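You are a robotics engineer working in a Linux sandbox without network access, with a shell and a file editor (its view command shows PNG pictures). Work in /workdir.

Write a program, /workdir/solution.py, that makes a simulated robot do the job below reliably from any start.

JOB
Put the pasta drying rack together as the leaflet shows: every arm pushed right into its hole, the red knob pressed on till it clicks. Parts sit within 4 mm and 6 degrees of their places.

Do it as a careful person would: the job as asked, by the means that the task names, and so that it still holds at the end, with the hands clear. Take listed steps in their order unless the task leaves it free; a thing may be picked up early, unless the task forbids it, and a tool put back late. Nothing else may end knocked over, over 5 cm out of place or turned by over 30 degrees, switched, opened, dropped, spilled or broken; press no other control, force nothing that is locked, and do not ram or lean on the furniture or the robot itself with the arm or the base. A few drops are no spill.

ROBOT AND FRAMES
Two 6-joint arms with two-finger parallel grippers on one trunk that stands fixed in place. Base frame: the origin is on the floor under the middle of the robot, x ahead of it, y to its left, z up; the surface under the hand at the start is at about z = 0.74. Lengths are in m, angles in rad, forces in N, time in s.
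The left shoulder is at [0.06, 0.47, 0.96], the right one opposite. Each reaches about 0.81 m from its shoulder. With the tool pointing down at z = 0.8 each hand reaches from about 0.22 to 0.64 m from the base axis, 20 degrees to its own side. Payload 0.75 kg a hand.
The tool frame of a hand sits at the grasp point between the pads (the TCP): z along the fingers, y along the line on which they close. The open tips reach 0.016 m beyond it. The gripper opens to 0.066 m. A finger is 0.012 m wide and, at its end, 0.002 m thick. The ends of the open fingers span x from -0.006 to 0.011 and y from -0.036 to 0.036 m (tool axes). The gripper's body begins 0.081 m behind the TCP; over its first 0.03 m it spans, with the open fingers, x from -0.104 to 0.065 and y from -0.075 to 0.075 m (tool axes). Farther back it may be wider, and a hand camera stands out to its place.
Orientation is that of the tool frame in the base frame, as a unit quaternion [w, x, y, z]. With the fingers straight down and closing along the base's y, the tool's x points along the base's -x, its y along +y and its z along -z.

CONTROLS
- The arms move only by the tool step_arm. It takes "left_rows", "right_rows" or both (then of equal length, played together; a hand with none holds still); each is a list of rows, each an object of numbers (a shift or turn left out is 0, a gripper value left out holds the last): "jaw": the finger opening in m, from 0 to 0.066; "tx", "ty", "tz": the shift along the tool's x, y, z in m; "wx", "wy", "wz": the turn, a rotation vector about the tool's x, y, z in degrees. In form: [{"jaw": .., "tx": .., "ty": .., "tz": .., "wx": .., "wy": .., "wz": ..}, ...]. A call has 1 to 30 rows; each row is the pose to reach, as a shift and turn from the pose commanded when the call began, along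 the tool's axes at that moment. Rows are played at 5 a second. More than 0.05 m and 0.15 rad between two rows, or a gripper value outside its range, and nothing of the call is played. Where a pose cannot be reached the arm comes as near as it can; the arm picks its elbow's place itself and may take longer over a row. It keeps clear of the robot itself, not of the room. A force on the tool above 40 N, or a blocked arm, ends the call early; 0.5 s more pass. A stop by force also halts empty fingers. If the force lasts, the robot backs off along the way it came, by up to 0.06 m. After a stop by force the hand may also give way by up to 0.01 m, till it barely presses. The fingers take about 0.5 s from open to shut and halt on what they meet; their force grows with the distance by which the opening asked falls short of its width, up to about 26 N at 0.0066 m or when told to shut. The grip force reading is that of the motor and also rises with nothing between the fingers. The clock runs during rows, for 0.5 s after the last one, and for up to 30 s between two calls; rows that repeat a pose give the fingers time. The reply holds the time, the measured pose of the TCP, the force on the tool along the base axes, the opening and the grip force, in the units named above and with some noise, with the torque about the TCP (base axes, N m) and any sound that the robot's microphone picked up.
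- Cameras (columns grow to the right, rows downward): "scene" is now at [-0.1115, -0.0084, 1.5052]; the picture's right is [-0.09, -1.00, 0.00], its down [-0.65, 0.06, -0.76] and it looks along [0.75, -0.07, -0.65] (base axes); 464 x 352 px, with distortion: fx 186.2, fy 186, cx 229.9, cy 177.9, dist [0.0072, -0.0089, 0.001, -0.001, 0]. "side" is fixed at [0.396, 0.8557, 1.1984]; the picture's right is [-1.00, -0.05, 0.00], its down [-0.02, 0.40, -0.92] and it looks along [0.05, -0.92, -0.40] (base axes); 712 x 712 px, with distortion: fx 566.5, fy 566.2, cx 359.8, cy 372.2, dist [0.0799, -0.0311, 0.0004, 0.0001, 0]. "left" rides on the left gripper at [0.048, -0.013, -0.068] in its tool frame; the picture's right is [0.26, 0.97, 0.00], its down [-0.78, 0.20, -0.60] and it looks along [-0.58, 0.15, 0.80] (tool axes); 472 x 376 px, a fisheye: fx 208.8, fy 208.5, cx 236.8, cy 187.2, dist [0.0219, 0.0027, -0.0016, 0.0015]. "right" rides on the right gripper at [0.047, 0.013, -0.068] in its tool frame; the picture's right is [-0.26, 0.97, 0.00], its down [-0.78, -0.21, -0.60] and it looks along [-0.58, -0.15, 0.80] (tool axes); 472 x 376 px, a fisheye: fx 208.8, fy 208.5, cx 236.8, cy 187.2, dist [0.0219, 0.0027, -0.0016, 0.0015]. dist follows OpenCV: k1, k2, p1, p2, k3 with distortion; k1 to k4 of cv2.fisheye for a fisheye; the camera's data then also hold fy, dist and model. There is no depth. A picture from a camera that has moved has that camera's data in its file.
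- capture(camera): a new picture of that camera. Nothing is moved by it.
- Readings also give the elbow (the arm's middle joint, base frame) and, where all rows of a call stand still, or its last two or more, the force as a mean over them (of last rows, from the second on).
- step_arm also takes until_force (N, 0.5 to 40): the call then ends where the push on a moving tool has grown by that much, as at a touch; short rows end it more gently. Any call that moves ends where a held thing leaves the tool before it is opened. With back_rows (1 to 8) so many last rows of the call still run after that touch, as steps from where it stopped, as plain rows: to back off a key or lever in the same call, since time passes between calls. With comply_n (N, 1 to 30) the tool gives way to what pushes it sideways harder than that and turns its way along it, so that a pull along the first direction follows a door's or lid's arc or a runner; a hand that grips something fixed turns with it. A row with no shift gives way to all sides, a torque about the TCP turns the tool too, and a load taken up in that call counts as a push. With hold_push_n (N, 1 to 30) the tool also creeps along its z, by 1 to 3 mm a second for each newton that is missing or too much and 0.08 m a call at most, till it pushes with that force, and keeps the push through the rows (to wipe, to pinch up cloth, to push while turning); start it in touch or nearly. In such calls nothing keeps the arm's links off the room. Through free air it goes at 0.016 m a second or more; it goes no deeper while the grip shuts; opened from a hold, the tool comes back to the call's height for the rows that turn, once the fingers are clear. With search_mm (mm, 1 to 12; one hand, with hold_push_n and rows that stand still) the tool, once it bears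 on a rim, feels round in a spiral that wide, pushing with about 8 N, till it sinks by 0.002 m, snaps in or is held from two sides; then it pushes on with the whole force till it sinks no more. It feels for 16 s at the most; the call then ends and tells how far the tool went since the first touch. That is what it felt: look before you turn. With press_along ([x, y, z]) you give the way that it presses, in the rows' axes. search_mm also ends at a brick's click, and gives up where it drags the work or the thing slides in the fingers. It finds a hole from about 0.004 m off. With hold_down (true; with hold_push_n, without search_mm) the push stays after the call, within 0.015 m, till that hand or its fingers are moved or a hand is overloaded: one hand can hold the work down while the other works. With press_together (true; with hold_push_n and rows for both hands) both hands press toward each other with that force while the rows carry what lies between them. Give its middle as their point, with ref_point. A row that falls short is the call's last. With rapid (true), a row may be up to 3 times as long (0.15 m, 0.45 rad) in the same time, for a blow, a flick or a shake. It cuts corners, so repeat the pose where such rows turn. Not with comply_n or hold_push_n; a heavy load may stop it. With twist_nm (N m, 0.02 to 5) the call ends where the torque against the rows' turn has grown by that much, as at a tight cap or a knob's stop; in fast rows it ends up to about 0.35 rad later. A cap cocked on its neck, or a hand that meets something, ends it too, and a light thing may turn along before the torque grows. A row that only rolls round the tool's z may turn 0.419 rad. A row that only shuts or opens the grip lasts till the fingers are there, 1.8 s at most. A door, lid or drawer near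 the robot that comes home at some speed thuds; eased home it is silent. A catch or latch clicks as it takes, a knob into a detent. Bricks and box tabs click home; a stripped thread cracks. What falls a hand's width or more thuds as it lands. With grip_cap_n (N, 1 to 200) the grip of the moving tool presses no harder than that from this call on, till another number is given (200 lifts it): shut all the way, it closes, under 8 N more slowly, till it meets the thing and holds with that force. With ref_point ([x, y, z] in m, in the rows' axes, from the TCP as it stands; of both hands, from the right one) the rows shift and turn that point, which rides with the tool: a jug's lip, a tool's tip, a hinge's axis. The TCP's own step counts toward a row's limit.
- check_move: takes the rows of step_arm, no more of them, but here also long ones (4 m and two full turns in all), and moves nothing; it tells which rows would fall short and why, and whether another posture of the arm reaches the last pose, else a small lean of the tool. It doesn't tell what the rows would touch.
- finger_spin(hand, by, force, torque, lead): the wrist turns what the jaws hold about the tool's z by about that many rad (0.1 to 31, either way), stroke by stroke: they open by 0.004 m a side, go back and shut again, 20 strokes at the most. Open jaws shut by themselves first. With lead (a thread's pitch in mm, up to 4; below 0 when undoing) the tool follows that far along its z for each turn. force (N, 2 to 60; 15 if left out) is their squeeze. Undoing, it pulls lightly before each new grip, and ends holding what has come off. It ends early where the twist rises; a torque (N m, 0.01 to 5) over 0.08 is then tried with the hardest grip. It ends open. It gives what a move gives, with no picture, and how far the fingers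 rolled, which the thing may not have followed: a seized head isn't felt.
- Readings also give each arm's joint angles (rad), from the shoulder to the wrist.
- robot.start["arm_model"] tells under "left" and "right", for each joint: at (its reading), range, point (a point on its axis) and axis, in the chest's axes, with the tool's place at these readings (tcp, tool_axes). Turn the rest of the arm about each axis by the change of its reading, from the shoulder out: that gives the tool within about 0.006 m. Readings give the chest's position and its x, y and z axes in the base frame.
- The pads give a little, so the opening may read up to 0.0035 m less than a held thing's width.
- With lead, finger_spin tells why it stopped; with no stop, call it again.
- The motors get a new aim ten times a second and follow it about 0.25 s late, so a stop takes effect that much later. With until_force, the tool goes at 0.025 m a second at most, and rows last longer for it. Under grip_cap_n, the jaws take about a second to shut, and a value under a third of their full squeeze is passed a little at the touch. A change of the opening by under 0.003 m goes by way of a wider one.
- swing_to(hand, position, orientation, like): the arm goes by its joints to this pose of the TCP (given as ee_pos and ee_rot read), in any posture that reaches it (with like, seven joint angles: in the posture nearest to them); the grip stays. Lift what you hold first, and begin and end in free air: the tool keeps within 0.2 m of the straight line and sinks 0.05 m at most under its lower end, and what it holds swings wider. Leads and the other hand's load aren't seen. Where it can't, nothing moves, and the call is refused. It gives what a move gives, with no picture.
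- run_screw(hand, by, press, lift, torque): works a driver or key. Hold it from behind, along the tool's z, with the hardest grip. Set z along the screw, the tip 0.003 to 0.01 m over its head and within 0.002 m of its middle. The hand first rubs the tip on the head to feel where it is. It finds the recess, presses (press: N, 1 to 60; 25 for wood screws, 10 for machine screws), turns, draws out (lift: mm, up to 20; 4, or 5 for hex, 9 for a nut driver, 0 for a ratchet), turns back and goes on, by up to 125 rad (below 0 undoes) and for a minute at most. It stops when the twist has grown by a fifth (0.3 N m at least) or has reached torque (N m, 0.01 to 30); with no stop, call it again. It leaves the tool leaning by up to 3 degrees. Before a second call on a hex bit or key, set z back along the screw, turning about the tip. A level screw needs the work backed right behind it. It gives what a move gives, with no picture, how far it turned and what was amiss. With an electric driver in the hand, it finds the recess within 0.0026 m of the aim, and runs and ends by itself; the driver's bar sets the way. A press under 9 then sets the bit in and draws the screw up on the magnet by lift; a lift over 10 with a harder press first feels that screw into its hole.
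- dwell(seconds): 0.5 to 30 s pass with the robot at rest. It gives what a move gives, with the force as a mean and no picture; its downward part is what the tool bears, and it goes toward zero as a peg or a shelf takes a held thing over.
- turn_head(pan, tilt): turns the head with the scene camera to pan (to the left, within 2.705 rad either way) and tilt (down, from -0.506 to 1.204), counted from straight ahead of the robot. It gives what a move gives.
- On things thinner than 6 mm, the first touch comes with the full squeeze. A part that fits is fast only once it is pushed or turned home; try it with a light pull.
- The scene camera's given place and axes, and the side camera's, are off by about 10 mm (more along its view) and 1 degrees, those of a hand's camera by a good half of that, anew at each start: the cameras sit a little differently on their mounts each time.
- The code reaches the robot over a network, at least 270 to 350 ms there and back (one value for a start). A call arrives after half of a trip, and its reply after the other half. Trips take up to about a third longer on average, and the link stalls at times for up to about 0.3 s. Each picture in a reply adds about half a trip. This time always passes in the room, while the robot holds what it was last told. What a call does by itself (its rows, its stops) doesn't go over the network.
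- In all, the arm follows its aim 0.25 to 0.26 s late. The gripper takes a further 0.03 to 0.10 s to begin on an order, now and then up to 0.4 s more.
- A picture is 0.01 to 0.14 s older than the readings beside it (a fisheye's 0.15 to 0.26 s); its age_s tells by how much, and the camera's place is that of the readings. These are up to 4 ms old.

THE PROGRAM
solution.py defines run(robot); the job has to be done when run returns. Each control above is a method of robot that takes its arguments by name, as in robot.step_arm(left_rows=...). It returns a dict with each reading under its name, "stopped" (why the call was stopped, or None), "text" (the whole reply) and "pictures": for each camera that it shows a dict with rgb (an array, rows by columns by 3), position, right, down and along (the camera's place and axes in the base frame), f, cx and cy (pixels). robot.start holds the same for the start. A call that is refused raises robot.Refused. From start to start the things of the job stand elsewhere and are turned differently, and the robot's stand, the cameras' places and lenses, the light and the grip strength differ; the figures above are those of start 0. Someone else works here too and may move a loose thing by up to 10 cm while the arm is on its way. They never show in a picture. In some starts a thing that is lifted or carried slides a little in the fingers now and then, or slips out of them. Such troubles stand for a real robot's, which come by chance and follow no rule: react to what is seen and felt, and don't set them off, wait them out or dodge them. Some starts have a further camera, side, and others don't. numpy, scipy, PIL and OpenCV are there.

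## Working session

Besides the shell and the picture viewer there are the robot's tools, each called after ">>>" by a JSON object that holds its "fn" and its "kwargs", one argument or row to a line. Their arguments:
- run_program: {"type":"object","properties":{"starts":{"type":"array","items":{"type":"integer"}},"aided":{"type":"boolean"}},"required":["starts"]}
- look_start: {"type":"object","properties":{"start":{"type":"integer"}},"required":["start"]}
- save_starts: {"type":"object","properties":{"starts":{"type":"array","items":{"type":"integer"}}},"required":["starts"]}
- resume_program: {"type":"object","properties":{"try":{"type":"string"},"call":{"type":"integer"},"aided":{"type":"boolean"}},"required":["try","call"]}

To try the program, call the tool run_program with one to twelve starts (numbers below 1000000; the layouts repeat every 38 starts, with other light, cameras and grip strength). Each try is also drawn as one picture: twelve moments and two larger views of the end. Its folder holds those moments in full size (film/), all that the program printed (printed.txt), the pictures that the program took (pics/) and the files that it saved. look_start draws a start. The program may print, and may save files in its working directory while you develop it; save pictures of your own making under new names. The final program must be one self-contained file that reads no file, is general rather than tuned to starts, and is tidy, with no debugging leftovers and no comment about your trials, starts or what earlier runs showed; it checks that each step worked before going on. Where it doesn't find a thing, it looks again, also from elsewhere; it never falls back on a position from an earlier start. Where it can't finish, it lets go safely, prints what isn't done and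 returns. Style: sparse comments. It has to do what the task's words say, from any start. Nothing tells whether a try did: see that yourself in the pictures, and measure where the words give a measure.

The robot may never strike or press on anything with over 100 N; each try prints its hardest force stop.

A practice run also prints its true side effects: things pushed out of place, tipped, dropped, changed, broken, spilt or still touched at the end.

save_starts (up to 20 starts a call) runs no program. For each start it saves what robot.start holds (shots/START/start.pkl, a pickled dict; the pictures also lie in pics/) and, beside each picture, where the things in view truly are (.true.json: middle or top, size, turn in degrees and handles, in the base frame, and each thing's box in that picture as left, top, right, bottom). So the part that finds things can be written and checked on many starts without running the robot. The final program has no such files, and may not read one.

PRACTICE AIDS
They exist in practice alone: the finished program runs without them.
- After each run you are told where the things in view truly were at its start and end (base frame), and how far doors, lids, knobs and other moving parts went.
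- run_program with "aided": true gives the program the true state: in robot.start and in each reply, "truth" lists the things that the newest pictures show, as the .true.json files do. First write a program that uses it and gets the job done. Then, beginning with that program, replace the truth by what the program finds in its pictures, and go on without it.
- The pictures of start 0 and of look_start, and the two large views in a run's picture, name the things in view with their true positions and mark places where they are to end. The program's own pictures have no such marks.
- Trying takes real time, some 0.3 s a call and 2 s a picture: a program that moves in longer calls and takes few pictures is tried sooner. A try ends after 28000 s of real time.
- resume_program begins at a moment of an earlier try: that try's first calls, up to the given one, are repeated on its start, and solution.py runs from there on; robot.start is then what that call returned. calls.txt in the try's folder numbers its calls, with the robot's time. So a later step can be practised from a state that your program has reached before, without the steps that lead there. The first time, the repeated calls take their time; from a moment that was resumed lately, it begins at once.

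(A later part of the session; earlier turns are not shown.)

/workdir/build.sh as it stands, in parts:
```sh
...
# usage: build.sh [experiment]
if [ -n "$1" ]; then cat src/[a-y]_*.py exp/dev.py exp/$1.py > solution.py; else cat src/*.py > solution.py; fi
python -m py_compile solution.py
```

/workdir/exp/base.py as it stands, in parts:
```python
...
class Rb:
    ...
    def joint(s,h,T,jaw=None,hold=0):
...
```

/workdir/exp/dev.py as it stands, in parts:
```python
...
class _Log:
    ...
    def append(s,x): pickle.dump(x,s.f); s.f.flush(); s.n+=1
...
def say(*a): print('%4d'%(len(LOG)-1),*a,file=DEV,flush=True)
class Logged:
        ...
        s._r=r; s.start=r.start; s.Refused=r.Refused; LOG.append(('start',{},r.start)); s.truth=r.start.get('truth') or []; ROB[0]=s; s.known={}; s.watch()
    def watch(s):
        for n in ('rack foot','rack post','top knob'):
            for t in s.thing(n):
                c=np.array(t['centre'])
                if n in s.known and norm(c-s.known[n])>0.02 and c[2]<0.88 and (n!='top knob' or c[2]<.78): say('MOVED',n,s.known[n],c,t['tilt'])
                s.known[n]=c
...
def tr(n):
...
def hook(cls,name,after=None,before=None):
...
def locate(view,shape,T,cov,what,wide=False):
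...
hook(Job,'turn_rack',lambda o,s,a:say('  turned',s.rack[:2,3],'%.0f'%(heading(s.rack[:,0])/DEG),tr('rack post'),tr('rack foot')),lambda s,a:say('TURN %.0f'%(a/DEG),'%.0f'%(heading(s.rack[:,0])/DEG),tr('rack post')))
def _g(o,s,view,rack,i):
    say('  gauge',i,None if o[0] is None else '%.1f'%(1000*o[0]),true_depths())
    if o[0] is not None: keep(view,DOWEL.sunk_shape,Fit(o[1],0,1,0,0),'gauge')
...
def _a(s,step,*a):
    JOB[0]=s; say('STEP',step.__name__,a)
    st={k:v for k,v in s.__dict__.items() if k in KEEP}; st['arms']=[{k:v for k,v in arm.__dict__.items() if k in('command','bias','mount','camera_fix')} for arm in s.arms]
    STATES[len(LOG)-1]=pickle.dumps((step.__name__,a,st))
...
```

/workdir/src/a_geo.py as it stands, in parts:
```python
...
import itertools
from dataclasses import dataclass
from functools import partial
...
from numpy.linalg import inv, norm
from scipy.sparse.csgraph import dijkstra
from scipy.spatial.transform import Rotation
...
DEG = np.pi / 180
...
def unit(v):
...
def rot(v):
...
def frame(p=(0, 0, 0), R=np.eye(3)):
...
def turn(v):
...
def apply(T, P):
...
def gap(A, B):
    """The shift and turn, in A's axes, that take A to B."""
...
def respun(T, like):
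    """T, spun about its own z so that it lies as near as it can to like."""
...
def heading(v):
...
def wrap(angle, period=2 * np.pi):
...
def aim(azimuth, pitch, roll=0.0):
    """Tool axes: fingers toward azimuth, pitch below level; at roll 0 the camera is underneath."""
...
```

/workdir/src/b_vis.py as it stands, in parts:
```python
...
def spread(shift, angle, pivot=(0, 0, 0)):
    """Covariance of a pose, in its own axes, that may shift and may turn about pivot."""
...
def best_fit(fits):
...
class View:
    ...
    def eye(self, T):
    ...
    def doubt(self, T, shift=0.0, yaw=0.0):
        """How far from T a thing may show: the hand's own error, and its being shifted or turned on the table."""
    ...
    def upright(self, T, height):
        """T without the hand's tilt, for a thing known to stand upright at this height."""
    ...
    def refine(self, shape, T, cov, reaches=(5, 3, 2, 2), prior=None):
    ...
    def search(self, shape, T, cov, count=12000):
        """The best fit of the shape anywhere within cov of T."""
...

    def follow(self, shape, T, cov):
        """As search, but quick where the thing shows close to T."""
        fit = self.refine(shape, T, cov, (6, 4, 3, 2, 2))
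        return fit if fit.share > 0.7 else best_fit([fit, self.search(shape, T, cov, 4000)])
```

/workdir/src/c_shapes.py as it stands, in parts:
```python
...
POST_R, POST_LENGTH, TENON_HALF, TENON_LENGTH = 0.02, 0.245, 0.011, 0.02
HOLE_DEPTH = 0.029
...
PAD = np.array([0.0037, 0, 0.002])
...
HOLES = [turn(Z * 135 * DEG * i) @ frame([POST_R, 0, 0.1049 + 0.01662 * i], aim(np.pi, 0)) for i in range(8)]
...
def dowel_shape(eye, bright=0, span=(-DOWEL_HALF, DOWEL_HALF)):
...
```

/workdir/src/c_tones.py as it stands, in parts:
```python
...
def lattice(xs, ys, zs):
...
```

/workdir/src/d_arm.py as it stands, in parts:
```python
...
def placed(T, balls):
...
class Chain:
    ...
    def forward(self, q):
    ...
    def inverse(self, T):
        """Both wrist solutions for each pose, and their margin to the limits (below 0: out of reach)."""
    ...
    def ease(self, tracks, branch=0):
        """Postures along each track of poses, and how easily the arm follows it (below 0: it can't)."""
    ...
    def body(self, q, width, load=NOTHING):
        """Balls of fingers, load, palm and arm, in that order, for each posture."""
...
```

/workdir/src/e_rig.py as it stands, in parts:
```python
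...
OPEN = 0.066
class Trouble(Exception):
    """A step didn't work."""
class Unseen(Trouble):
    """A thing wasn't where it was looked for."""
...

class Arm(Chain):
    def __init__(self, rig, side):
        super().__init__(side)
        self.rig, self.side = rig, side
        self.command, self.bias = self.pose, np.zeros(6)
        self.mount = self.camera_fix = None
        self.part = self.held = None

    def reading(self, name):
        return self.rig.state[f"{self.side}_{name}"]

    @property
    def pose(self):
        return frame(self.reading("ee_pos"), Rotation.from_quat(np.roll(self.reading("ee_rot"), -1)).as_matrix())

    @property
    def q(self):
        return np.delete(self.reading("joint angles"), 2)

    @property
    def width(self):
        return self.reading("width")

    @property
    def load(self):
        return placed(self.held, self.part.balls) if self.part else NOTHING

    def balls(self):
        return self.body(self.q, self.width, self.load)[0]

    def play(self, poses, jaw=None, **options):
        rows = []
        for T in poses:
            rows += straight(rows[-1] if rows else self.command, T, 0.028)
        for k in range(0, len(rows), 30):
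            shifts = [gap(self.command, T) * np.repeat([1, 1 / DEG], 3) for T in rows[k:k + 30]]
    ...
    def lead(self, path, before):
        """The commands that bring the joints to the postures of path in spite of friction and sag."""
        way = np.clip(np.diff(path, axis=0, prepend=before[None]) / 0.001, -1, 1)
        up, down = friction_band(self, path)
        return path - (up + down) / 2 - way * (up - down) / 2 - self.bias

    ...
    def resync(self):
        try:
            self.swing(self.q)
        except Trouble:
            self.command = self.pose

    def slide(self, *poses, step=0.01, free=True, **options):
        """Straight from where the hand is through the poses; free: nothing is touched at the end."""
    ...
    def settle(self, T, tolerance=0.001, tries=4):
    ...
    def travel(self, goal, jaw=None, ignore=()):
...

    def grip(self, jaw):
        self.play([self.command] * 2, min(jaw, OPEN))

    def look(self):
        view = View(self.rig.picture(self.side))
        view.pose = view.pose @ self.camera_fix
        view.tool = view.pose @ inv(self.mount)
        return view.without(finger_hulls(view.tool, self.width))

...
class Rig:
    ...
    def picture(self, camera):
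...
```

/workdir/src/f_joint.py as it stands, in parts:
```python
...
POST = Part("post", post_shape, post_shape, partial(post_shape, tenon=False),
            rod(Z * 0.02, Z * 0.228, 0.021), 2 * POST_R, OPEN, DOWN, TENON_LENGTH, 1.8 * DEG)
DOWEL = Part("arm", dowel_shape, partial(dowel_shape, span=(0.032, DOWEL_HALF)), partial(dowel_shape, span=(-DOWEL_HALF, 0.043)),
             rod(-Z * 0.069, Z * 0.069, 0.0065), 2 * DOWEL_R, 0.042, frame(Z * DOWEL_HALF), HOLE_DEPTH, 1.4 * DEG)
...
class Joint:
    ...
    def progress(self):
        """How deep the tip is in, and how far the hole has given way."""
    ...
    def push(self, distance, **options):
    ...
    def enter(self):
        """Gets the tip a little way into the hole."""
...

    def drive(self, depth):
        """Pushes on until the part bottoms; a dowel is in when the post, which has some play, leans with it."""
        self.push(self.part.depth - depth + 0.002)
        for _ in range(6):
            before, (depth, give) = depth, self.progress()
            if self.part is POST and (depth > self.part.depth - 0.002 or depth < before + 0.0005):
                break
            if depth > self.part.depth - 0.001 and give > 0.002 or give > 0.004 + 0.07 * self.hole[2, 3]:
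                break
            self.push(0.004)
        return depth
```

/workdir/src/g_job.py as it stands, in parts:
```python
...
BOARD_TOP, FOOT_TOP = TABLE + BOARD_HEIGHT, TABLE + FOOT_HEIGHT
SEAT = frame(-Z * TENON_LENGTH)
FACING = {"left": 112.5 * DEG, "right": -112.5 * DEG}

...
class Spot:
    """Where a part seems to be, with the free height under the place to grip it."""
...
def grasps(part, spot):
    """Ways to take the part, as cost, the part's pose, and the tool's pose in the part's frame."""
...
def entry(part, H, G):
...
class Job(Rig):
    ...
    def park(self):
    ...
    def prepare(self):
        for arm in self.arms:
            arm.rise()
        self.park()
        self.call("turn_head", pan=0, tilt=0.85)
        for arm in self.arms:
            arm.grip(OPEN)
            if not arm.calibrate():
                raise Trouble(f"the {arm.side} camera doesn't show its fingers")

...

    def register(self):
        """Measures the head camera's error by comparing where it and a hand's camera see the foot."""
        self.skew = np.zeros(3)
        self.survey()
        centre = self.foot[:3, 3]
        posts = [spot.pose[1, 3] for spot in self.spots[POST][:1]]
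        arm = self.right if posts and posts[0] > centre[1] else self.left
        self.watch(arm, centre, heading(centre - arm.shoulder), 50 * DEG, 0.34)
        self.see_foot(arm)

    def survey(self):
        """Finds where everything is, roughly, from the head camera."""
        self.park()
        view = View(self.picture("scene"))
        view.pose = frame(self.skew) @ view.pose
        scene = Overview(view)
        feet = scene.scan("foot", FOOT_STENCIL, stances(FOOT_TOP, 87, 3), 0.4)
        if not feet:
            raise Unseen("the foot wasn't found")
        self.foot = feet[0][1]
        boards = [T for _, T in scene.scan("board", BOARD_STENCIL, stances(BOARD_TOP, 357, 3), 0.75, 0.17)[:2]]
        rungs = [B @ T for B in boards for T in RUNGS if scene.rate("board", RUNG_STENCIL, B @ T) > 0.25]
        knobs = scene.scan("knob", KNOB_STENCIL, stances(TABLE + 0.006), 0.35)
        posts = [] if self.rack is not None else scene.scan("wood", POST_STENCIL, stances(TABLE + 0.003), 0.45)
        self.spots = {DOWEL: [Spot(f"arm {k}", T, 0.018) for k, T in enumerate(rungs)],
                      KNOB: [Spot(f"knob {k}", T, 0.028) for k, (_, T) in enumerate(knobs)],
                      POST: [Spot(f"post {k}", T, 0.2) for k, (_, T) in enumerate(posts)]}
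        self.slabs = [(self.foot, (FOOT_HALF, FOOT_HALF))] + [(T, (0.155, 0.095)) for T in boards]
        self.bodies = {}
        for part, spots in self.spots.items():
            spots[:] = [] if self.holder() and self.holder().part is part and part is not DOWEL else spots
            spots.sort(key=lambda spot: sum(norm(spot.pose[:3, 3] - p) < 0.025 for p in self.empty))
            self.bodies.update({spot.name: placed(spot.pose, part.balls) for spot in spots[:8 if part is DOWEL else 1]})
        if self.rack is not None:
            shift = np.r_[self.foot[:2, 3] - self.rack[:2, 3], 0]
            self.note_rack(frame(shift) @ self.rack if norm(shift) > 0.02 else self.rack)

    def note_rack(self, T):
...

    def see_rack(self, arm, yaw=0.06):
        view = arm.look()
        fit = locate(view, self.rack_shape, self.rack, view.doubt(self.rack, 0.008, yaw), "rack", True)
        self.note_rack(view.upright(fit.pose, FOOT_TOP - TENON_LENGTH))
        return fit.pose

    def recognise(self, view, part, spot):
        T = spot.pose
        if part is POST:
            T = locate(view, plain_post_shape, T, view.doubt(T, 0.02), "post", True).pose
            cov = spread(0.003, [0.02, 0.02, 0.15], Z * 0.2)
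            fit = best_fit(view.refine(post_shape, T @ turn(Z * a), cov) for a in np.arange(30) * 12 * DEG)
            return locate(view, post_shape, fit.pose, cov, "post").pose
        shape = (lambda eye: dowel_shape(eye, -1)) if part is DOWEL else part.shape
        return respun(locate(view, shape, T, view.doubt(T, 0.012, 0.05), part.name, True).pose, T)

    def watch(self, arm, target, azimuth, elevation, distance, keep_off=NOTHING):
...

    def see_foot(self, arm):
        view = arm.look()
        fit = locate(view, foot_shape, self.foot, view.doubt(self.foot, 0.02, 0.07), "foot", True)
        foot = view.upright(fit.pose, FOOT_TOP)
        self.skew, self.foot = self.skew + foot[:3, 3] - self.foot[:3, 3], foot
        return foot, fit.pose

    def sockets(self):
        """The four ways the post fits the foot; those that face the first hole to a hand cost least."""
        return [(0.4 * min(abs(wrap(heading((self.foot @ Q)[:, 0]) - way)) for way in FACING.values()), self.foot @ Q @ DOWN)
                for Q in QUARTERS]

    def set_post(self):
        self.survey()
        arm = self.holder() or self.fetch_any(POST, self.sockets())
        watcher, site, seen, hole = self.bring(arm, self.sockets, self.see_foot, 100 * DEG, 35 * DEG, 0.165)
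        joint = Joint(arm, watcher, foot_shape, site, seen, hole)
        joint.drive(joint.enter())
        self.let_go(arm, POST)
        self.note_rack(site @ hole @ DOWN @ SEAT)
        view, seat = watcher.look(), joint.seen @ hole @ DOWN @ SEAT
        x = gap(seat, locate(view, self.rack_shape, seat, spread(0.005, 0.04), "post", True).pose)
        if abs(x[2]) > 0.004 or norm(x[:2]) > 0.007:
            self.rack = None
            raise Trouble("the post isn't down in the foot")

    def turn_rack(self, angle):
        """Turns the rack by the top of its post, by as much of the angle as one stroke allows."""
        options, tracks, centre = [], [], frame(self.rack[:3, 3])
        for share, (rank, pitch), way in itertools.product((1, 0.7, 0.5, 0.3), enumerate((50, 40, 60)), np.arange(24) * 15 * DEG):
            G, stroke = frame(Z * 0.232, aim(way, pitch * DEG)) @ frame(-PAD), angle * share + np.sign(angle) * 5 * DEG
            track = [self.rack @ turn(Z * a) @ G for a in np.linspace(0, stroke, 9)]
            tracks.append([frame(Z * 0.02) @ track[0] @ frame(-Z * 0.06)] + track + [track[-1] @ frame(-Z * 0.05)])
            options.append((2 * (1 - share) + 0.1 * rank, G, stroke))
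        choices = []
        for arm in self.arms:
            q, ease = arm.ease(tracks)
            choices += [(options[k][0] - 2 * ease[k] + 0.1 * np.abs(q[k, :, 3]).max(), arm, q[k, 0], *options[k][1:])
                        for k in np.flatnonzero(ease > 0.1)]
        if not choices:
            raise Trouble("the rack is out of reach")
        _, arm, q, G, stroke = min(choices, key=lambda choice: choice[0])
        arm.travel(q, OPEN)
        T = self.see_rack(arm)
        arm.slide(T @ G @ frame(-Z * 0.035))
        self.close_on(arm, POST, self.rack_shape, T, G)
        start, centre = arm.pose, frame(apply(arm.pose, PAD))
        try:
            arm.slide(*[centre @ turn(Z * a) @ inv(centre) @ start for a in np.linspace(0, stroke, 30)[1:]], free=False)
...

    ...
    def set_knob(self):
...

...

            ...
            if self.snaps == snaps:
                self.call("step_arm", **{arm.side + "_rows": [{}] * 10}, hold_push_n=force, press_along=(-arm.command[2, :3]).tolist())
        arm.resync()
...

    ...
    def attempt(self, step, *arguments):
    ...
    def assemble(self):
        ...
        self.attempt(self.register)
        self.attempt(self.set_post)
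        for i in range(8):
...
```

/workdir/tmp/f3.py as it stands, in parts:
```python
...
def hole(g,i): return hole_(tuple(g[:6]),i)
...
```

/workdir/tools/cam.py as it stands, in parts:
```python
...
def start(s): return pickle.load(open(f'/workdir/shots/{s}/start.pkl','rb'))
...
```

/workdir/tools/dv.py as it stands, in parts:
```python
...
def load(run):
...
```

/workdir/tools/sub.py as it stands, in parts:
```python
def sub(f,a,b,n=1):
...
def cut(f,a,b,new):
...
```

View /workdir/tmp/a.png

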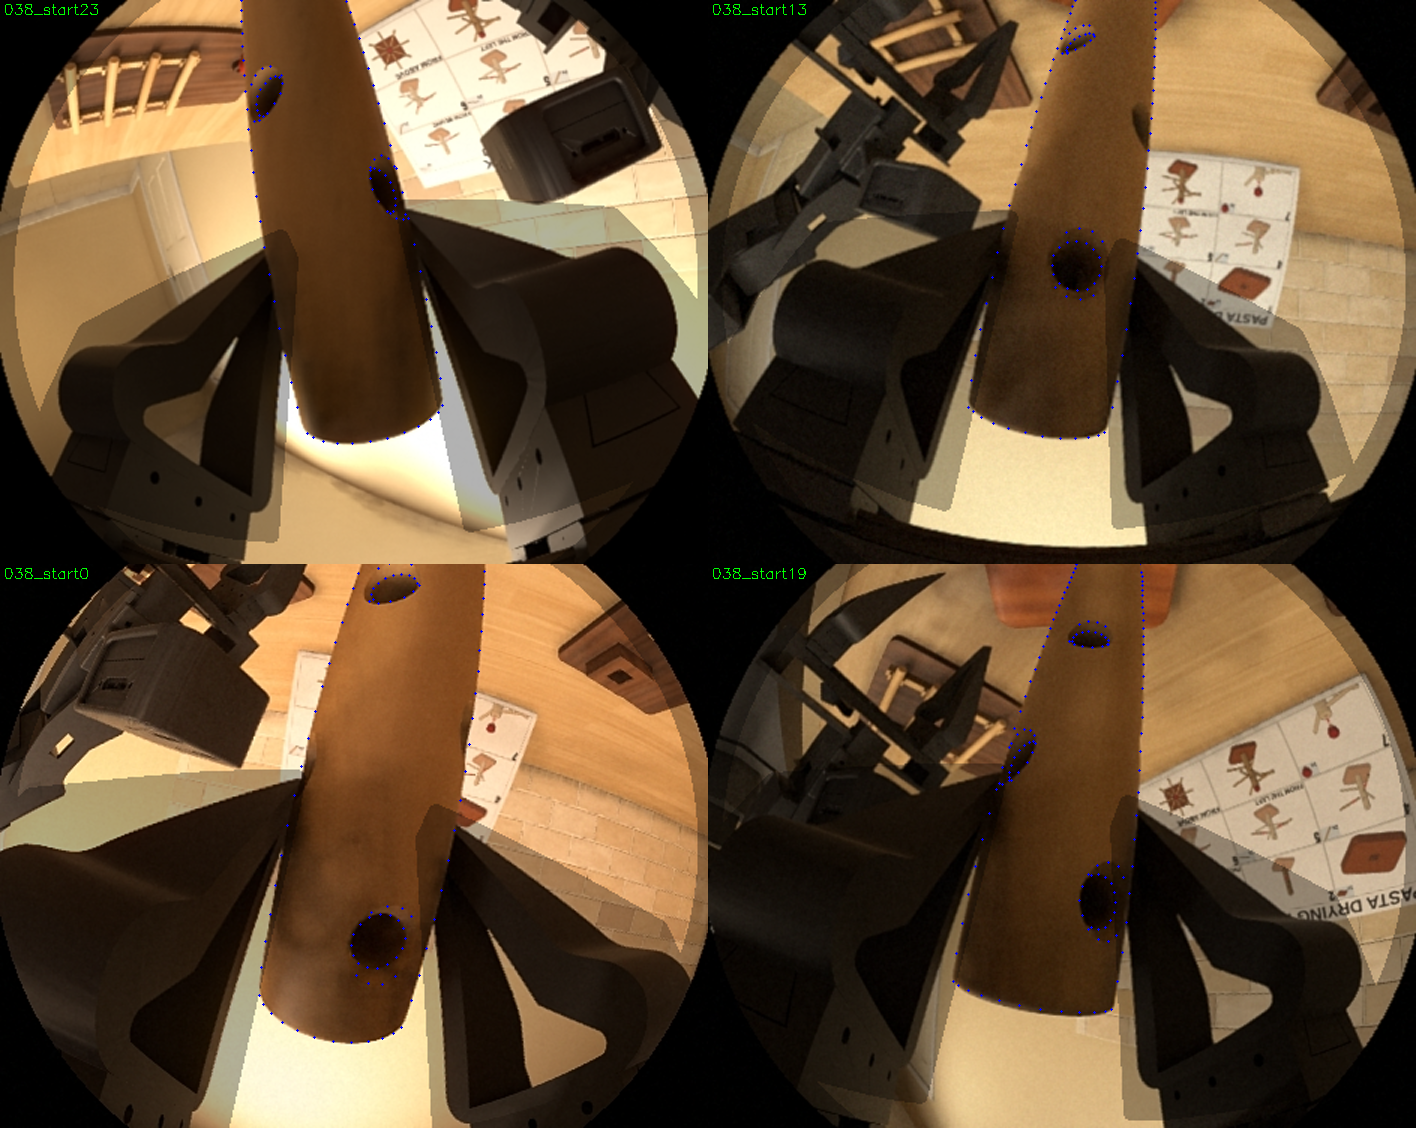

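```bash
cd /workdir; for s in 0 2 4 13 15 19 23 29 30 36; do echo "== $s"; awk '/STEP set_post/{p=1} /HOLE/{p=0} p' runs/038_start$s/dev.txt | grep -E "progress|creep|cmp" | awk '{ if ($2=="creep") {sub(/.*creep /,""); printf "%s", $0} else if ($2=="cmp") {sub(/ sd.*/,""); sub(/.*cmp /,""); printf " <%s> ", $0} else {sub(/.*progress /,""); print " => " $0}}' | tr -s ' ' | cut -c1-330; done
```

```text
== 0
 <0.76 0.77 [ 13.4 -7.2 -56.5 0.7 1.1 -0.3]> <0.81 0.82 [ 0.5 1.7 -13.7 0.3 0.5 0.2]> [ 0.4 1.8 -9.4][ 1.3 -0.2 -4.7][ 0.2 -0.3 -3.9][-1.4 0.4 0.9][-0.4 1. 5.2][-0.2 1.2 8.3] => [7.7 1.3] [([0.413, 0.002, 0.879], -71.0, 1)] [1]
 => [18.6 1.4] [([0.413, 0.002, 0.868], -71.0, 0)] [0]
== 2
 <0.83 0.73 [ 3.1 -8.7 -53.5 -1.9 -4.8 -6.5]> <0.83 0.71 [ -1. -1.3 -11.2 0.1 -0. -0.9]> [ 0.4 -0.9 -7.6][ 0.4 -0.3 -4.6][-0.2 -0.1 -0.9][-1. -0.6 2.8][-1.1 -0.6 6. ] => [6.1 0. ] [([0.388, 0.034, 0.879], 78.0, 0)] [0]
 => [18.2 0.1] [([0.389, 0.034, 0.868], 78.0, 0)] [0]
== 4
 <0.84 0.88 [-13.3 11. -60.6 -1.7 -1.2 1.6]> <0.81 0.86 [ 0.3 4.5 -14.8 -0.4 -0.4 0.2]> [ 0.2 0.9 -9.9][-0.3 0.8 -5.9][ 0.5 -0.2 -3.9][-0.8 0.5 -0.7][-1.1 -0.4 3.3][-0.3 -1. 8.1] => [8.2 0.1] [([0.45, 0.029, 0.878], 112.0, 1)] [1]
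 => [19. 0.1] [([0.45, 0.029, 0.868], 113.0, 0)] [0]
== 13
 <0.79 0.77 [ 6.8 -11.7 -69.9 -0.6 2.1 -1.1]> <0.78 0.76 [-0.2 1.8 -8.3 0.5 0.6 -2.4]> <0.76 0.77 [ 1.2 -0.2 -5.6 -0.1 0.3 -0.6]> <0.76 0.79 [ -0.1 3.4 -15. -0.3 0.1 -0.4]> [ 0.4 1.5 -10.8][ 1.6 -1. -6.2][-0.8 1.3 -6. ][-3.6 2.4 -5.7][-1.7 0.5 -2.2][-1.6 -0.5 -3.1][ 0. -0.4 -2.9][0.3 0.1 0.2][ 0.4 -0.9 4.9][ 0.5 -0.5 8. ] => [ 8
 => [18.5 0. ] [([0.393, -0.023, 0.868], 59.0, 0)] [0]
== 15
 <0.83 0.92 [ -2.4 -2.9 -58.4 2.9 -1.7 -0.6]> <0.81 0.86 [ 2.1 -1.3 -11. 0.2 0.3 -1. ]> [ 2. 0.2 -6. ][ 0.1 2.9 -6.7][ 1. 1.6 -2.9][-1.1 0.2 -3.1][-0.3 -0.8 -2.9][ 0.3 0.8 -3.5][ 0. 0.3 -2.6][-0.2 0.4 -1.1][-1. 0.2 2.4][-1.1 -0. 6.3] => [ 8.4 -0.1] [([0.478, 0.022, 0.877], 68.0, 1)] [1]
 => [17.5 -0.1] [([0.478, 0.021, 0.868], 68.0, 1)] [1]
 => [18.3 0. ] [([0.479, 0.021, 0.868], 68.0, 1)] [1]
== 19
 <0.82 0.72 [-21.3 4.8 -49.8 -1.3 -5.7 1.1]> <0.79 0.74 [ -0.1 1. -13.5 0.1 -0.2 -0.5]> [-0.2 1.3 -9. ][-0.3 -0.9 -5.5][-0.3 0.6 -2.3][-0.1 0.5 0.5][-0.8 1.2 5.9][-1.1 2.3 11.1] => [11. -0.2] [([0.369, 0.05, 0.875], -136.0, 1)] [1]
 => [18.7 -0.1] [([0.369, 0.049, 0.868], -136.0, 0)] [0]
== 23
 <0.74 0.72 [-22.6 26.5 -68. -7.3 -13.8 -3.2]> <0.67 0.75 [-3.6 -3.3 -2.7 0.6 -0.4 -0.2]> <0.69 0.78 [ -0.5 2.4 -14.7 0.1 0. 0. ]> [-2.9 -2.6 -5.8][-2.2 -0.6 -4.8][ 0.7 -0.5 -4.7][ 0.8 -0.5 -4.6][ 1.1 -1.9 -2.1][ 1.3 -1.5 -1.1][ 1.3 -1.4 -1. ][-0.7 0.7 0.8][-2.6 1. 0.9][-6.3 2.1 1.5] => [1. 0.] [([0.418, -0.068, 0.885], 126.0, 2
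 <0.68 0.76 [ 3.7 -1. -8.1 0.7 0.7 -0.1]> <0.67 0.71 [ -0.7 -0.3 -13. 0.1 -0.1 -0.2]> [ 0.1 1.2 -12.5][ 0.3 0.8 -10.5][ 0.5 1.6 -7.4][-0.8 -1.2 -2.5][ 1.8 1.9 -5.4][ 0.6 0.1 -3.2][ 1. 2. -2.6][-0.2 -0.2 2.2][ 0.1 -0.4 4.3] => [5. 0.1] [([0.414, -0.07, 0.881], 127.0, 2)] [2]
 => [10.9 -0. ] [([0.414, -0.07, 0.875], 127.0, 2)] [2]
 => [16.7 0. ] [([0.414, -0.07, 0.869], 127.0, 2)] [2]
 => [18.1 0.1] [([0.414, -0.07, 0.868], 127.0, 2)] [2]
== 29
 <0.87 0.75 [ 3. 9. -58.7 2.4 -2.3 -1.5]> <0.92 0.84 [-3.4 1.9 -8.9 -0.2 -0.8 0.3]> <0.91 0.82 [ -0.7 0.7 -11.4 -0.2 -0.1 0.2]> [-0.6 1.1 -8.5][ 0.1 0. -5.6][ 0.1 0.1 -3.9][ 0.4 -0.7 -0.3][ 0.2 -1.1 3.8][ 0.1 -0.4 8.3] => [ 8.6 -0.2] [([0.399, -0.035, 0.877], -113.0, 0)] [0]
 => [18.5 -0.2] [([0.4, -0.036, 0.868], -113.0, 1)] [1]
== 30
 <0.82 0.80 [ -2.5 -5.8 -57.1 1. 0.6 -1.6]> <0.81 0.85 [ -0. 1.9 -13.3 -0.4 0.5 -0.2]> [ 1. 2.3 -8.6][ 1.3 0.9 -4.2][-0.7 -1.5 -3.1][-1.2 -1.2 -2.6][-0.4 0.1 -1.9][2.2 0.6 4.6][3.7 0.8 8.2][ 5.9 0.3 14.3] => [14.6 0. ] [([0.431, 0.025, 0.872], 142.0, 1)] [1]
 => [18.3 0. ] [([0.431, 0.025, 0.868], 142.0, 1)] [1]
== 36
 <0.77 0.90 [ 32.1 -23.8 -62.4 6. 8.7 -1.2]> <0.75 0.88 [ -3.1 -0.3 -11.3 0.5 -0.3 -0.2]> [-1.4 -0.8 -7.1][-1.4 -0.8 -4.6][-0.8 -0.4 -2.4][-0.7 1.1 -0.6][-0. 2.5 -1.6][ 0.4 -0.5 -4.5][-0.5 -2. -1.2][-0.2 -0.1 1.5][-0.6 -0.2 5.5] => [4.9 0.3] [([0.463, 0.039, 0.881], -116.0, 0)] [0]
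 => [9.9 0.3] [([0.463, 0.039, 0.876], -116.0, 0)] [0]
 => [18.8 0.3] [([0.464, 0.038, 0.868], -116.0, 1)] [1]
```

```bash
cd /workdir; cat > tmp/reach.py <<'EOF'
exec(open('/workdir/tools/dv.py').read())
class R: start=pickle.load(open('/workdir/shots/0/start.pkl','rb')); Refused=Exception
j=Job(R()); got={}
for a in j.arms: a.travel=lambda q,jaw=None,a=a: got.__setitem__('q',q)
def dev(w,target,az,el):
    T=w.forward(got['q']); eye=apply(T,[.048,0,-.068]); d=target-eye
    return wrap(heading(d)-az)/DEG,(np.arctan2(-d[2],norm(d[:2]))-el)/DEG,norm(d)
arm,w=j.left,j.right
for y in(-0.08,-0.04,0,0.04,0.08):
  for x in(0.38,0.42,0.46,0.5,0.54):
    out=[]
    for i in(0,4,7):
      for off in(-20,20):
        j.count=i; j.foot=frame([x,y,FOOT_TOP]); j.slabs=[(j.foot,(.08,.08))]; j.bodies={}
        j.note_rack(frame([x,y,FOOT_TOP-.02],rot(Z*(FACING['left']+off*DEG-135*DEG*i))))
        G=next(grasps(DOWEL,Spot("",frame(R=aim(0,0)),0.018)))[2]; H=j.rack@HOLES[i]
        q,e=arm.ease([entry(DOWEL,H,G)]); hand=arm.forward(q[0,0]); t=apply(H,-Z*.025)+Z*.02; az=heading(hand[:3,2])+80*DEG
        try:
            j.watch(w,t,heading(hand[:3,2])-80*DEG*arm.flip[1],8*DEG,.15,np.vstack(arm.body(q[0],0.01,placed(inv(G),DOWEL.balls)))); s='%3.0f,%2.0f'%dev(w,t,heading(hand[:3,2])-80*DEG*arm.flip[1],8*DEG)[:2]
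        except Trouble: s='  none'
        out.append('%5.2f %s'%(e[0],s))
    print('%.2f %5.2f'%(x,y),' | '.join(out))
EOF
python tmp/reach.py
```

```text
0.38 -0.08  0.35  40,20 |  0.09  30, 0 |  0.35  20, 0 |  0.17  40,-0 |  0.35  20,-0 |  0.28  40, 0
0.42 -0.08  0.35  40, 0 |  0.04  20,-0 |  0.35  20, 0 |  0.13  40,-0 |  0.35  20,-0 |  0.25  40,-0
0.46 -0.08  0.35  30, 0 | -0.01  20,-0 |  0.35  20, 0 |  0.12  30, 0 |  0.30  20,-0 |  0.21  40, 0
0.50 -0.08  0.23  20, 0 | -0.02  20,-0 |  0.19  20, 0 |  0.11  30, 0 |  0.13  20,-0 |  0.07  40, 0
0.54 -0.08  0.05  20,-0 | -0.01  20, 0 |  0.01  20, 0 | -0.03  30, 0 | -0.05  30,-0 | -0.04  30,-0
0.38 -0.04  0.35  40,20 |  0.05  30,-0 |  0.35  20,-0 |  0.11  40, 0 |  0.35  20, 0 |  0.22  40, 0
0.42 -0.04  0.35  40,-0 | -0.01  20,-0 |  0.35  20, 0 |  0.07  40, 0 |  0.35  20,-0 |  0.19  40,-0
0.46 -0.04  0.35  30, 0 | -0.06  20,-0 |  0.35  20, 0 |  0.05  40,-0 |  0.35  20,-0 |  0.14  40, 0
0.50 -0.04  0.35  20, 0 | -0.10  20, 0 |  0.34  20,-0 |  0.02  30,-0 |  0.27  20,-0 | -0.01  40,-0
0.54 -0.04  0.19  20,-0 | -0.06  30, 0 |  0.15  20, 0 | -0.05  30, 0 |  0.08  20,-0 | -0.06  40, 0
0.38  0.00  0.35  40,20 |  0.00  40,-0 |  0.35  20,-0 |  0.06  20,-0 |  0.35  20, 0 |  0.17  40, 0
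0.42  0.00  0.35  40, 0 | -0.06  20, 0 |  0.35  20, 0 |  0.00  40, 0 |  0.35  20,-0 |  0.14  40, 0
0.46  0.00  0.35  30,-0 | -0.11  20,-0 |  0.35  20,-0 | -0.02  40, 0 |  0.35  20,-0 |  0.04  40, 0
0.50  0.00  0.35  20, 0 | -1.16  20,-0 |  0.35  20, 0 | -0.04  40, 0 |  0.35  20,-0 | -0.05  40, 0
0.54  0.00  0.32  20, 0 | -0.08  30, 0 |  0.27  20, 0 |  0.07  40, 0 |  0.21  20,-0 |  0.06  40, 0
0.38  0.04  0.35  40,20 | -0.01  40,-0 |  0.35  20,-0 | -0.00  20, 0 |  0.35  20,-0 |  0.13  20,-0
0.42  0.04  0.35  40, 0 | -0.09  20,-0 |  0.35  20, 0 | -0.06  40, 0 |  0.35  20,-0 |  0.10  40, 0
0.46  0.04  0.35  30,-0 | -1.09  20,-0 |  0.35  20, 0 | -0.06  40,-0 |  0.35  20, 0 | -0.06  40, 0
0.50  0.04  0.35  20,-0 | -0.09  20,-0 |  0.35  20,-0 | -0.01  40,-0 |  0.35  20, 0 |  0.10  40, 0
0.54  0.04  0.35  20,-0 | -0.03  40,-0 |  0.35  20, 0 |  0.06  40, 0 |  0.32  20,-0 |  0.20  40, 0
0.38  0.08  0.35  40,20 |  0.00  40,-0 |  0.35  20, 0 | -0.07  20,-0 |  0.35  20,-0 |  0.10  20,-0
0.42  0.08  0.35  40,-0 | -0.06  20, 0 |  0.35  20,-0 | -0.11  20, 0 |  0.35  20,-0 | -0.07  20,-0
0.46  0.08  0.35  30,-0 | -0.08  20, 0 |  0.35  20,-0 | -0.05  40, 0 |  0.35  30,-0 |  0.10  40,-0
0.50  0.08  0.35  20, 0 | -0.04  20, 0 |  0.35  30,-0 |  0.01  40, 0 |  0.35  30,-0 |  0.15  40, 0
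0.54  0.08  0.35  30,-0 |  0.01  40, 0 |  0.35  30, 0 |  0.08  40, 0 |  0.35  40, 0 |  0.20  40, 0
```

```bash
cd /workdir; cp -r src tmp/src_038; cat > tmp/ed.py <<'EOF'
exec(open('/workdir/tools/sub.py').read())
sub('src/a_geo.py','from scipy.sparse','from scipy.optimize import least_squares\nfrom scipy.sparse')
cut('src/e_rig.py','class Arm(Chain):','    @property\n    def width','''class Arm(Chain):
    """Poses and postures are true ones, the readings' error taken out; only command and orders are in the robot's terms."""

    def __init__(self, rig, side):
        super().__init__(side)
        self.rig, self.side = rig, side
        self.error, self.bias = np.zeros(6), np.zeros(6)
        self.command = self.pose
        self.mount = self.camera_fix = None
        self.part = self.held = None

    def reading(self, name):
        return self.rig.state[f"{self.side}_{name}"]

    @property
    def q(self):
        return np.delete(self.reading("joint angles"), 2) + self.error

    @property
    def correction(self):
        return self.forward(self.q) @ inv(self.forward(self.q - self.error))

    @property
    def pose(self):
        R = Rotation.from_quat(np.roll(self.reading("ee_rot"), -1)).as_matrix()
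        return self.correction @ frame(self.reading("ee_pos"), R)

''')
sub('src/e_rig.py','/ 2 - self.bias','/ 2 - self.bias - self.error')
sub('src/e_rig.py','            self.command = self.pose\n\n    def slide','            self.command = inv(self.correction) @ self.pose\n\n    def slide')
sub('src/e_rig.py','view.pose = view.pose @ self.camera_fix','view.pose = self.correction @ view.pose @ self.camera_fix')
sub('src/e_rig.py','''    def grip(self, jaw):
        self.play([self.command] * 2, min(jaw, OPEN))
''','''    def grip(self, jaw, force=200):
        self.play([self.command] * 2, min(jaw, OPEN), grip_cap_n=force)
''')
sub('src/b_vis.py','''    def follow(''','''    def whirl(self, shape, T):
        """The best fit of a post that stands about at T but may face any way."""
        cov = spread(0.003, [0.02, 0.02, 0.15], Z * 0.2)
        return best_fit(self.refine(shape, T @ turn(Z * a), cov) for a in np.arange(30) * 12 * DEG).pose, cov

    def follow(''')
cut('src/f_joint.py','    def drive(',None,'''    def drive(self, depth):
        """Pushes on until the part bottoms."""
        self.push(self.part.depth - depth + 0.002)
        for _ in range(6):
            before, depth = depth, self.progress()[0]
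            if depth > self.part.depth - 0.002 or depth < before + 0.0005:
                break
            self.push(0.004)

    def stroke(self, depth):
        """Sends a dowel home with fingers that slide along it: held fast, it would wedge in the loose post."""
        for _ in range(6):
            self.arm.grip(0, 1)
            with suppress(Trouble):
                self.push(max(HOLE_DEPTH + 0.005 - depth, 0.006))
            depth, give = self.progress()
            if depth > HOLE_DEPTH + 0.006 or depth > HOLE_DEPTH - 0.001 and give > 0.004 + 0.04 * self.hole[2, 3]:
                break


''')
sub('src/a_geo.py','from dataclasses','from contextlib import suppress\nfrom dataclasses')
cut('src/g_job.py','    def register(','    def survey','''    def register(self):
        """Measures the errors of the joints' readings and of the head camera by looking at the foot from many sides."""
        self.skew, sights = np.zeros(3), []
        self.survey()
        posts = [spot.pose[1, 3] for spot in self.spots[POST][:1]]
        for arm in self.arms[::-1] if posts and posts[0] > self.foot[1, 3] else self.arms:
            for azimuth, elevation, distance in ((0, 55, 0.36), (-45, 50, 0.3), (0, 30, 0.3), (45, 45, 0.3), (20, 70, 0.28)):
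                centre = self.foot[:3, 3]
                with suppress(Trouble):
                    self.watch(arm, centre, heading(centre - arm.shoulder) + azimuth * DEG, elevation * DEG, distance)
                    sights.append((arm, arm.q, inv(arm.forward(arm.q)) @ self.see_foot(arm)[1]))
                    self.survey(False)
            self.park()
        if min(sum(sight[0] is arm for sight in sights) for arm in self.arms) < 3:
            raise Unseen("the foot wasn't seen often enough")

        def misfit(x):
            foot = frame([x[12], x[13], 0]) @ self.foot @ turn(Z * x[14])
            errors = dict(zip(self.arms, (x[:6], x[6:12])))
            gaps = [gap(foot, arm.forward(q + errors[arm]) @ T) / np.repeat([0.002, 0.012], 3) for arm, q, T in sights]
            return np.concatenate(gaps + [x[:12] / np.tile([0.03, 0.012, 0.015, 0.05, 0.035, 0.035], 2)])

        fit = least_squares(misfit, np.zeros(15), loss="soft_l1", x_scale=0.01)
        if np.abs(fit.fun).max() > 6:
            raise Trouble("the looks at the foot don't agree")
        for arm, error in zip(self.arms, (fit.x[:6], fit.x[6:12])):
            arm.error = arm.error + error
        self.skew += np.r_[fit.x[12:14], 0]

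''')
sub('src/g_job.py','''    def survey(self):
        """Finds where everything is, roughly, from the head camera."""
        self.park()
        view = View(self.picture("scene"))
        view.pose = frame(self.skew) @ view.pose
''','''    def survey(self):
        """Finds where everything is, roughly, from the head camera."""
        self.park()
        view = View(self.picture("scene"))
        view.pose = frame(self.skew) @ view.pose
''')
sub('src/g_job.py','                    self.survey(False)\n','')
cut('src/g_job.py','    def see_foot(','    def sockets','''    def see_foot(self, arm, learn=False):
        view = arm.look()
        fit = locate(view, foot_shape, self.foot, view.doubt(self.foot, 0.02, 0.07), "foot", True)
        foot = view.upright(fit.pose, FOOT_TOP)
        if learn:
            shift = foot[:3, 3] - self.foot[:3, 3]
            self.skew = self.skew + shift
            self.bodies = {name: balls + np.r_[shift, 0] for name, balls in self.bodies.items()}
            self.slabs = [(frame(shift) @ T, half) for T, half in self.slabs]
        self.foot = foot
        return foot, fit.pose

    def work_place(self):
        """The place for the foot that suits both arms best, with a clear way to it and room to turn."""
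        start, boards = self.foot[:3, 3], self.slabs[1:]
        places = lattice(np.arange(0.38, 0.6, 0.01), np.arange(-0.14, 0.15, 0.01), [FOOT_TOP])
        ways = start + (places - start)[:, None] * np.linspace(0.3, 1, 8)[:, None]
        room = [norm((np.abs(apply(inv(T), ways)[..., :2]) - half).clip(0), axis=2) for T, half in boards]
        room += [norm(ways[..., :2] - ball[:2], axis=2) - 0.02 for name, balls in self.bodies.items() for ball in balls[[0, -1]]]
        room = np.min(room + [np.ones(ways.shape[:2])], 0) - 0.106
        cost = norm(places[:, :2] - [0.455, 0], axis=1) + 10 * (0.02 - room).clip(0).max(1) + 0.6 * (0.08 - room[:, -1]).clip(0)
        return places[cost.argmin()]

    def draw_foot(self):
        """Slides the foot, by the fingertips in its socket, to where both hands can work at it."""
        self.survey()
        shift = self.work_place() - self.foot[:3, 3]
        if norm(shift) < 0.04:
            return
        choices = []
        for arm, pitch, swerve in itertools.product(self.arms, (75, 65, 55), (0, -25, 25, -50, 50)):
            R = aim(heading(self.foot[:3, 3] - arm.shoulder) + swerve * DEG, pitch * DEG)
            T = frame(self.foot[:3, 3] - Z * 0.009, R) @ frame([-PAD[0], 0, -0.016])
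            q, ease = arm.ease([[frame(s) @ T for s in (Z * 0.06, Z * 0, shift / 2, shift, shift + Z * 0.04)]])
            room = self.room(arm, q[0] - 0.04 * np.eye(6)[1], 0, ignore=("other arm",)).min()
            choices.append((0.01 * (abs(swerve) - pitch) - 2 * ease[0] + 60 * max(0.01 - room, 0) + 100 * (ease[0] < 0.04), arm, T))
        cost, arm, T = min(choices, key=lambda choice: choice[0])
        if cost > 50:
            return
        G = inv(self.foot) @ T
        arm.travel(arm.inverse(frame(Z * 0.06) @ T)[0][0, 0], OPEN)
        T = self.see_foot(arm)[1] @ G
        arm.grip(0)
        arm.slide(frame(Z * 0.02) @ T)
        arm.settle(frame(Z * 0.018) @ T, 0.002)
        arm.slide(T, step=0.005, free=False)
        arm.slide(frame(shift + unit(shift) * 0.008) @ T, step=0.005, free=False)
        arm.slide(frame(-unit(shift) * 0.003) @ arm.pose, frame(Z * 0.05) @ arm.pose, free=False)
        arm.grip(OPEN)

''')
sub('src/g_job.py','self.see_foot(arm)[1]))','self.see_foot(arm, True)[1]))')
cut('src/g_job.py','    def see_rack(','    def watch','''    def see_rack(self, arm, yaw=0.06):
        view = arm.look()
        T = view.search(self.rack_shape, self.rack, view.doubt(self.rack, 0.01, yaw)).pose
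        fit = locate(view, self.rack_shape, *view.whirl(self.rack_shape, T), "rack")
        self.note_rack(view.upright(fit.pose, FOOT_TOP - TENON_LENGTH))
        return fit.pose

    def recognise(self, view, part, spot):
        T = spot.pose
        if part is POST:
            T = locate(view, plain_post_shape, T, view.doubt(T, 0.02), "post", True).pose
            return locate(view, post_shape, *view.whirl(post_shape, T), "post").pose
        shape = (lambda eye: dowel_shape(eye, -1)) if part is DOWEL else part.shape
        return respun(locate(view, shape, T, view.doubt(T, 0.012, 0.05), part.name, True).pose, T)

''')
sub('src/g_job.py','''        joint.drive(joint.enter())
        self.count = i + 1''','''        joint.stroke(joint.enter())
        self.count = i + 1''')
sub('src/g_job.py','frame(Z * 0.232, aim','frame(Z * (0.231 if self.count > 6 else 0.224), aim')
sub('src/g_job.py','''        for arm in self.arms:
            q, ease = arm.ease(tracks)''','''        for arm in (arm for arm in self.arms if not arm.part):
            q, ease = arm.ease(tracks)''')
sub('src/g_job.py','(-arm.command[2, :3])','(-arm.pose[2, :3])')
sub('src/g_job.py','''        self.attempt(self.set_post)''','''        self.attempt(self.draw_foot)
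        self.attempt(self.set_post)''')
sub('src/g_job.py','112.5 * DEG, "right": -112.5','105 * DEG, "right": -105')
sub('exp/dev.py',"in('command','bias','mount','camera_fix')","in('command','bias','error','mount','camera_fix')")
sub('exp/dev.py',"def _g(o,","""hook(Job,'register',lambda o,s:say('  errors',[(a.error/DEG).round(1) for a in s.arms],s.skew))
hook(Job,'work_place',lambda o,s:say('  place',o))
hook(Job,'see_foot',lambda o,s,*a:say('    foot',o[0][:2,3],'%.0f'%(heading(o[0][:,0])/DEG),tr('rack foot')))
_ls=least_squares
def least_squares(*a,**k):
    f=_ls(*a,**k); say('  misfit max %.1f rms %.2f'%(np.abs(f.fun).max(),np.sqrt((f.fun**2).mean()))); return f
def _g(o,""")
EOF
python tmp/ed.py; cat > exp/short.py <<'EOF'
def main(r):
    j=Job(r); j.attempt(j.prepare); j.attempt(j.register); j.attempt(j.draw_foot); j.attempt(j.set_post)
    for i in range(2): j.attempt(j.set_dowel,i)
EOF
./build.sh short
```

```text
(no output)
```

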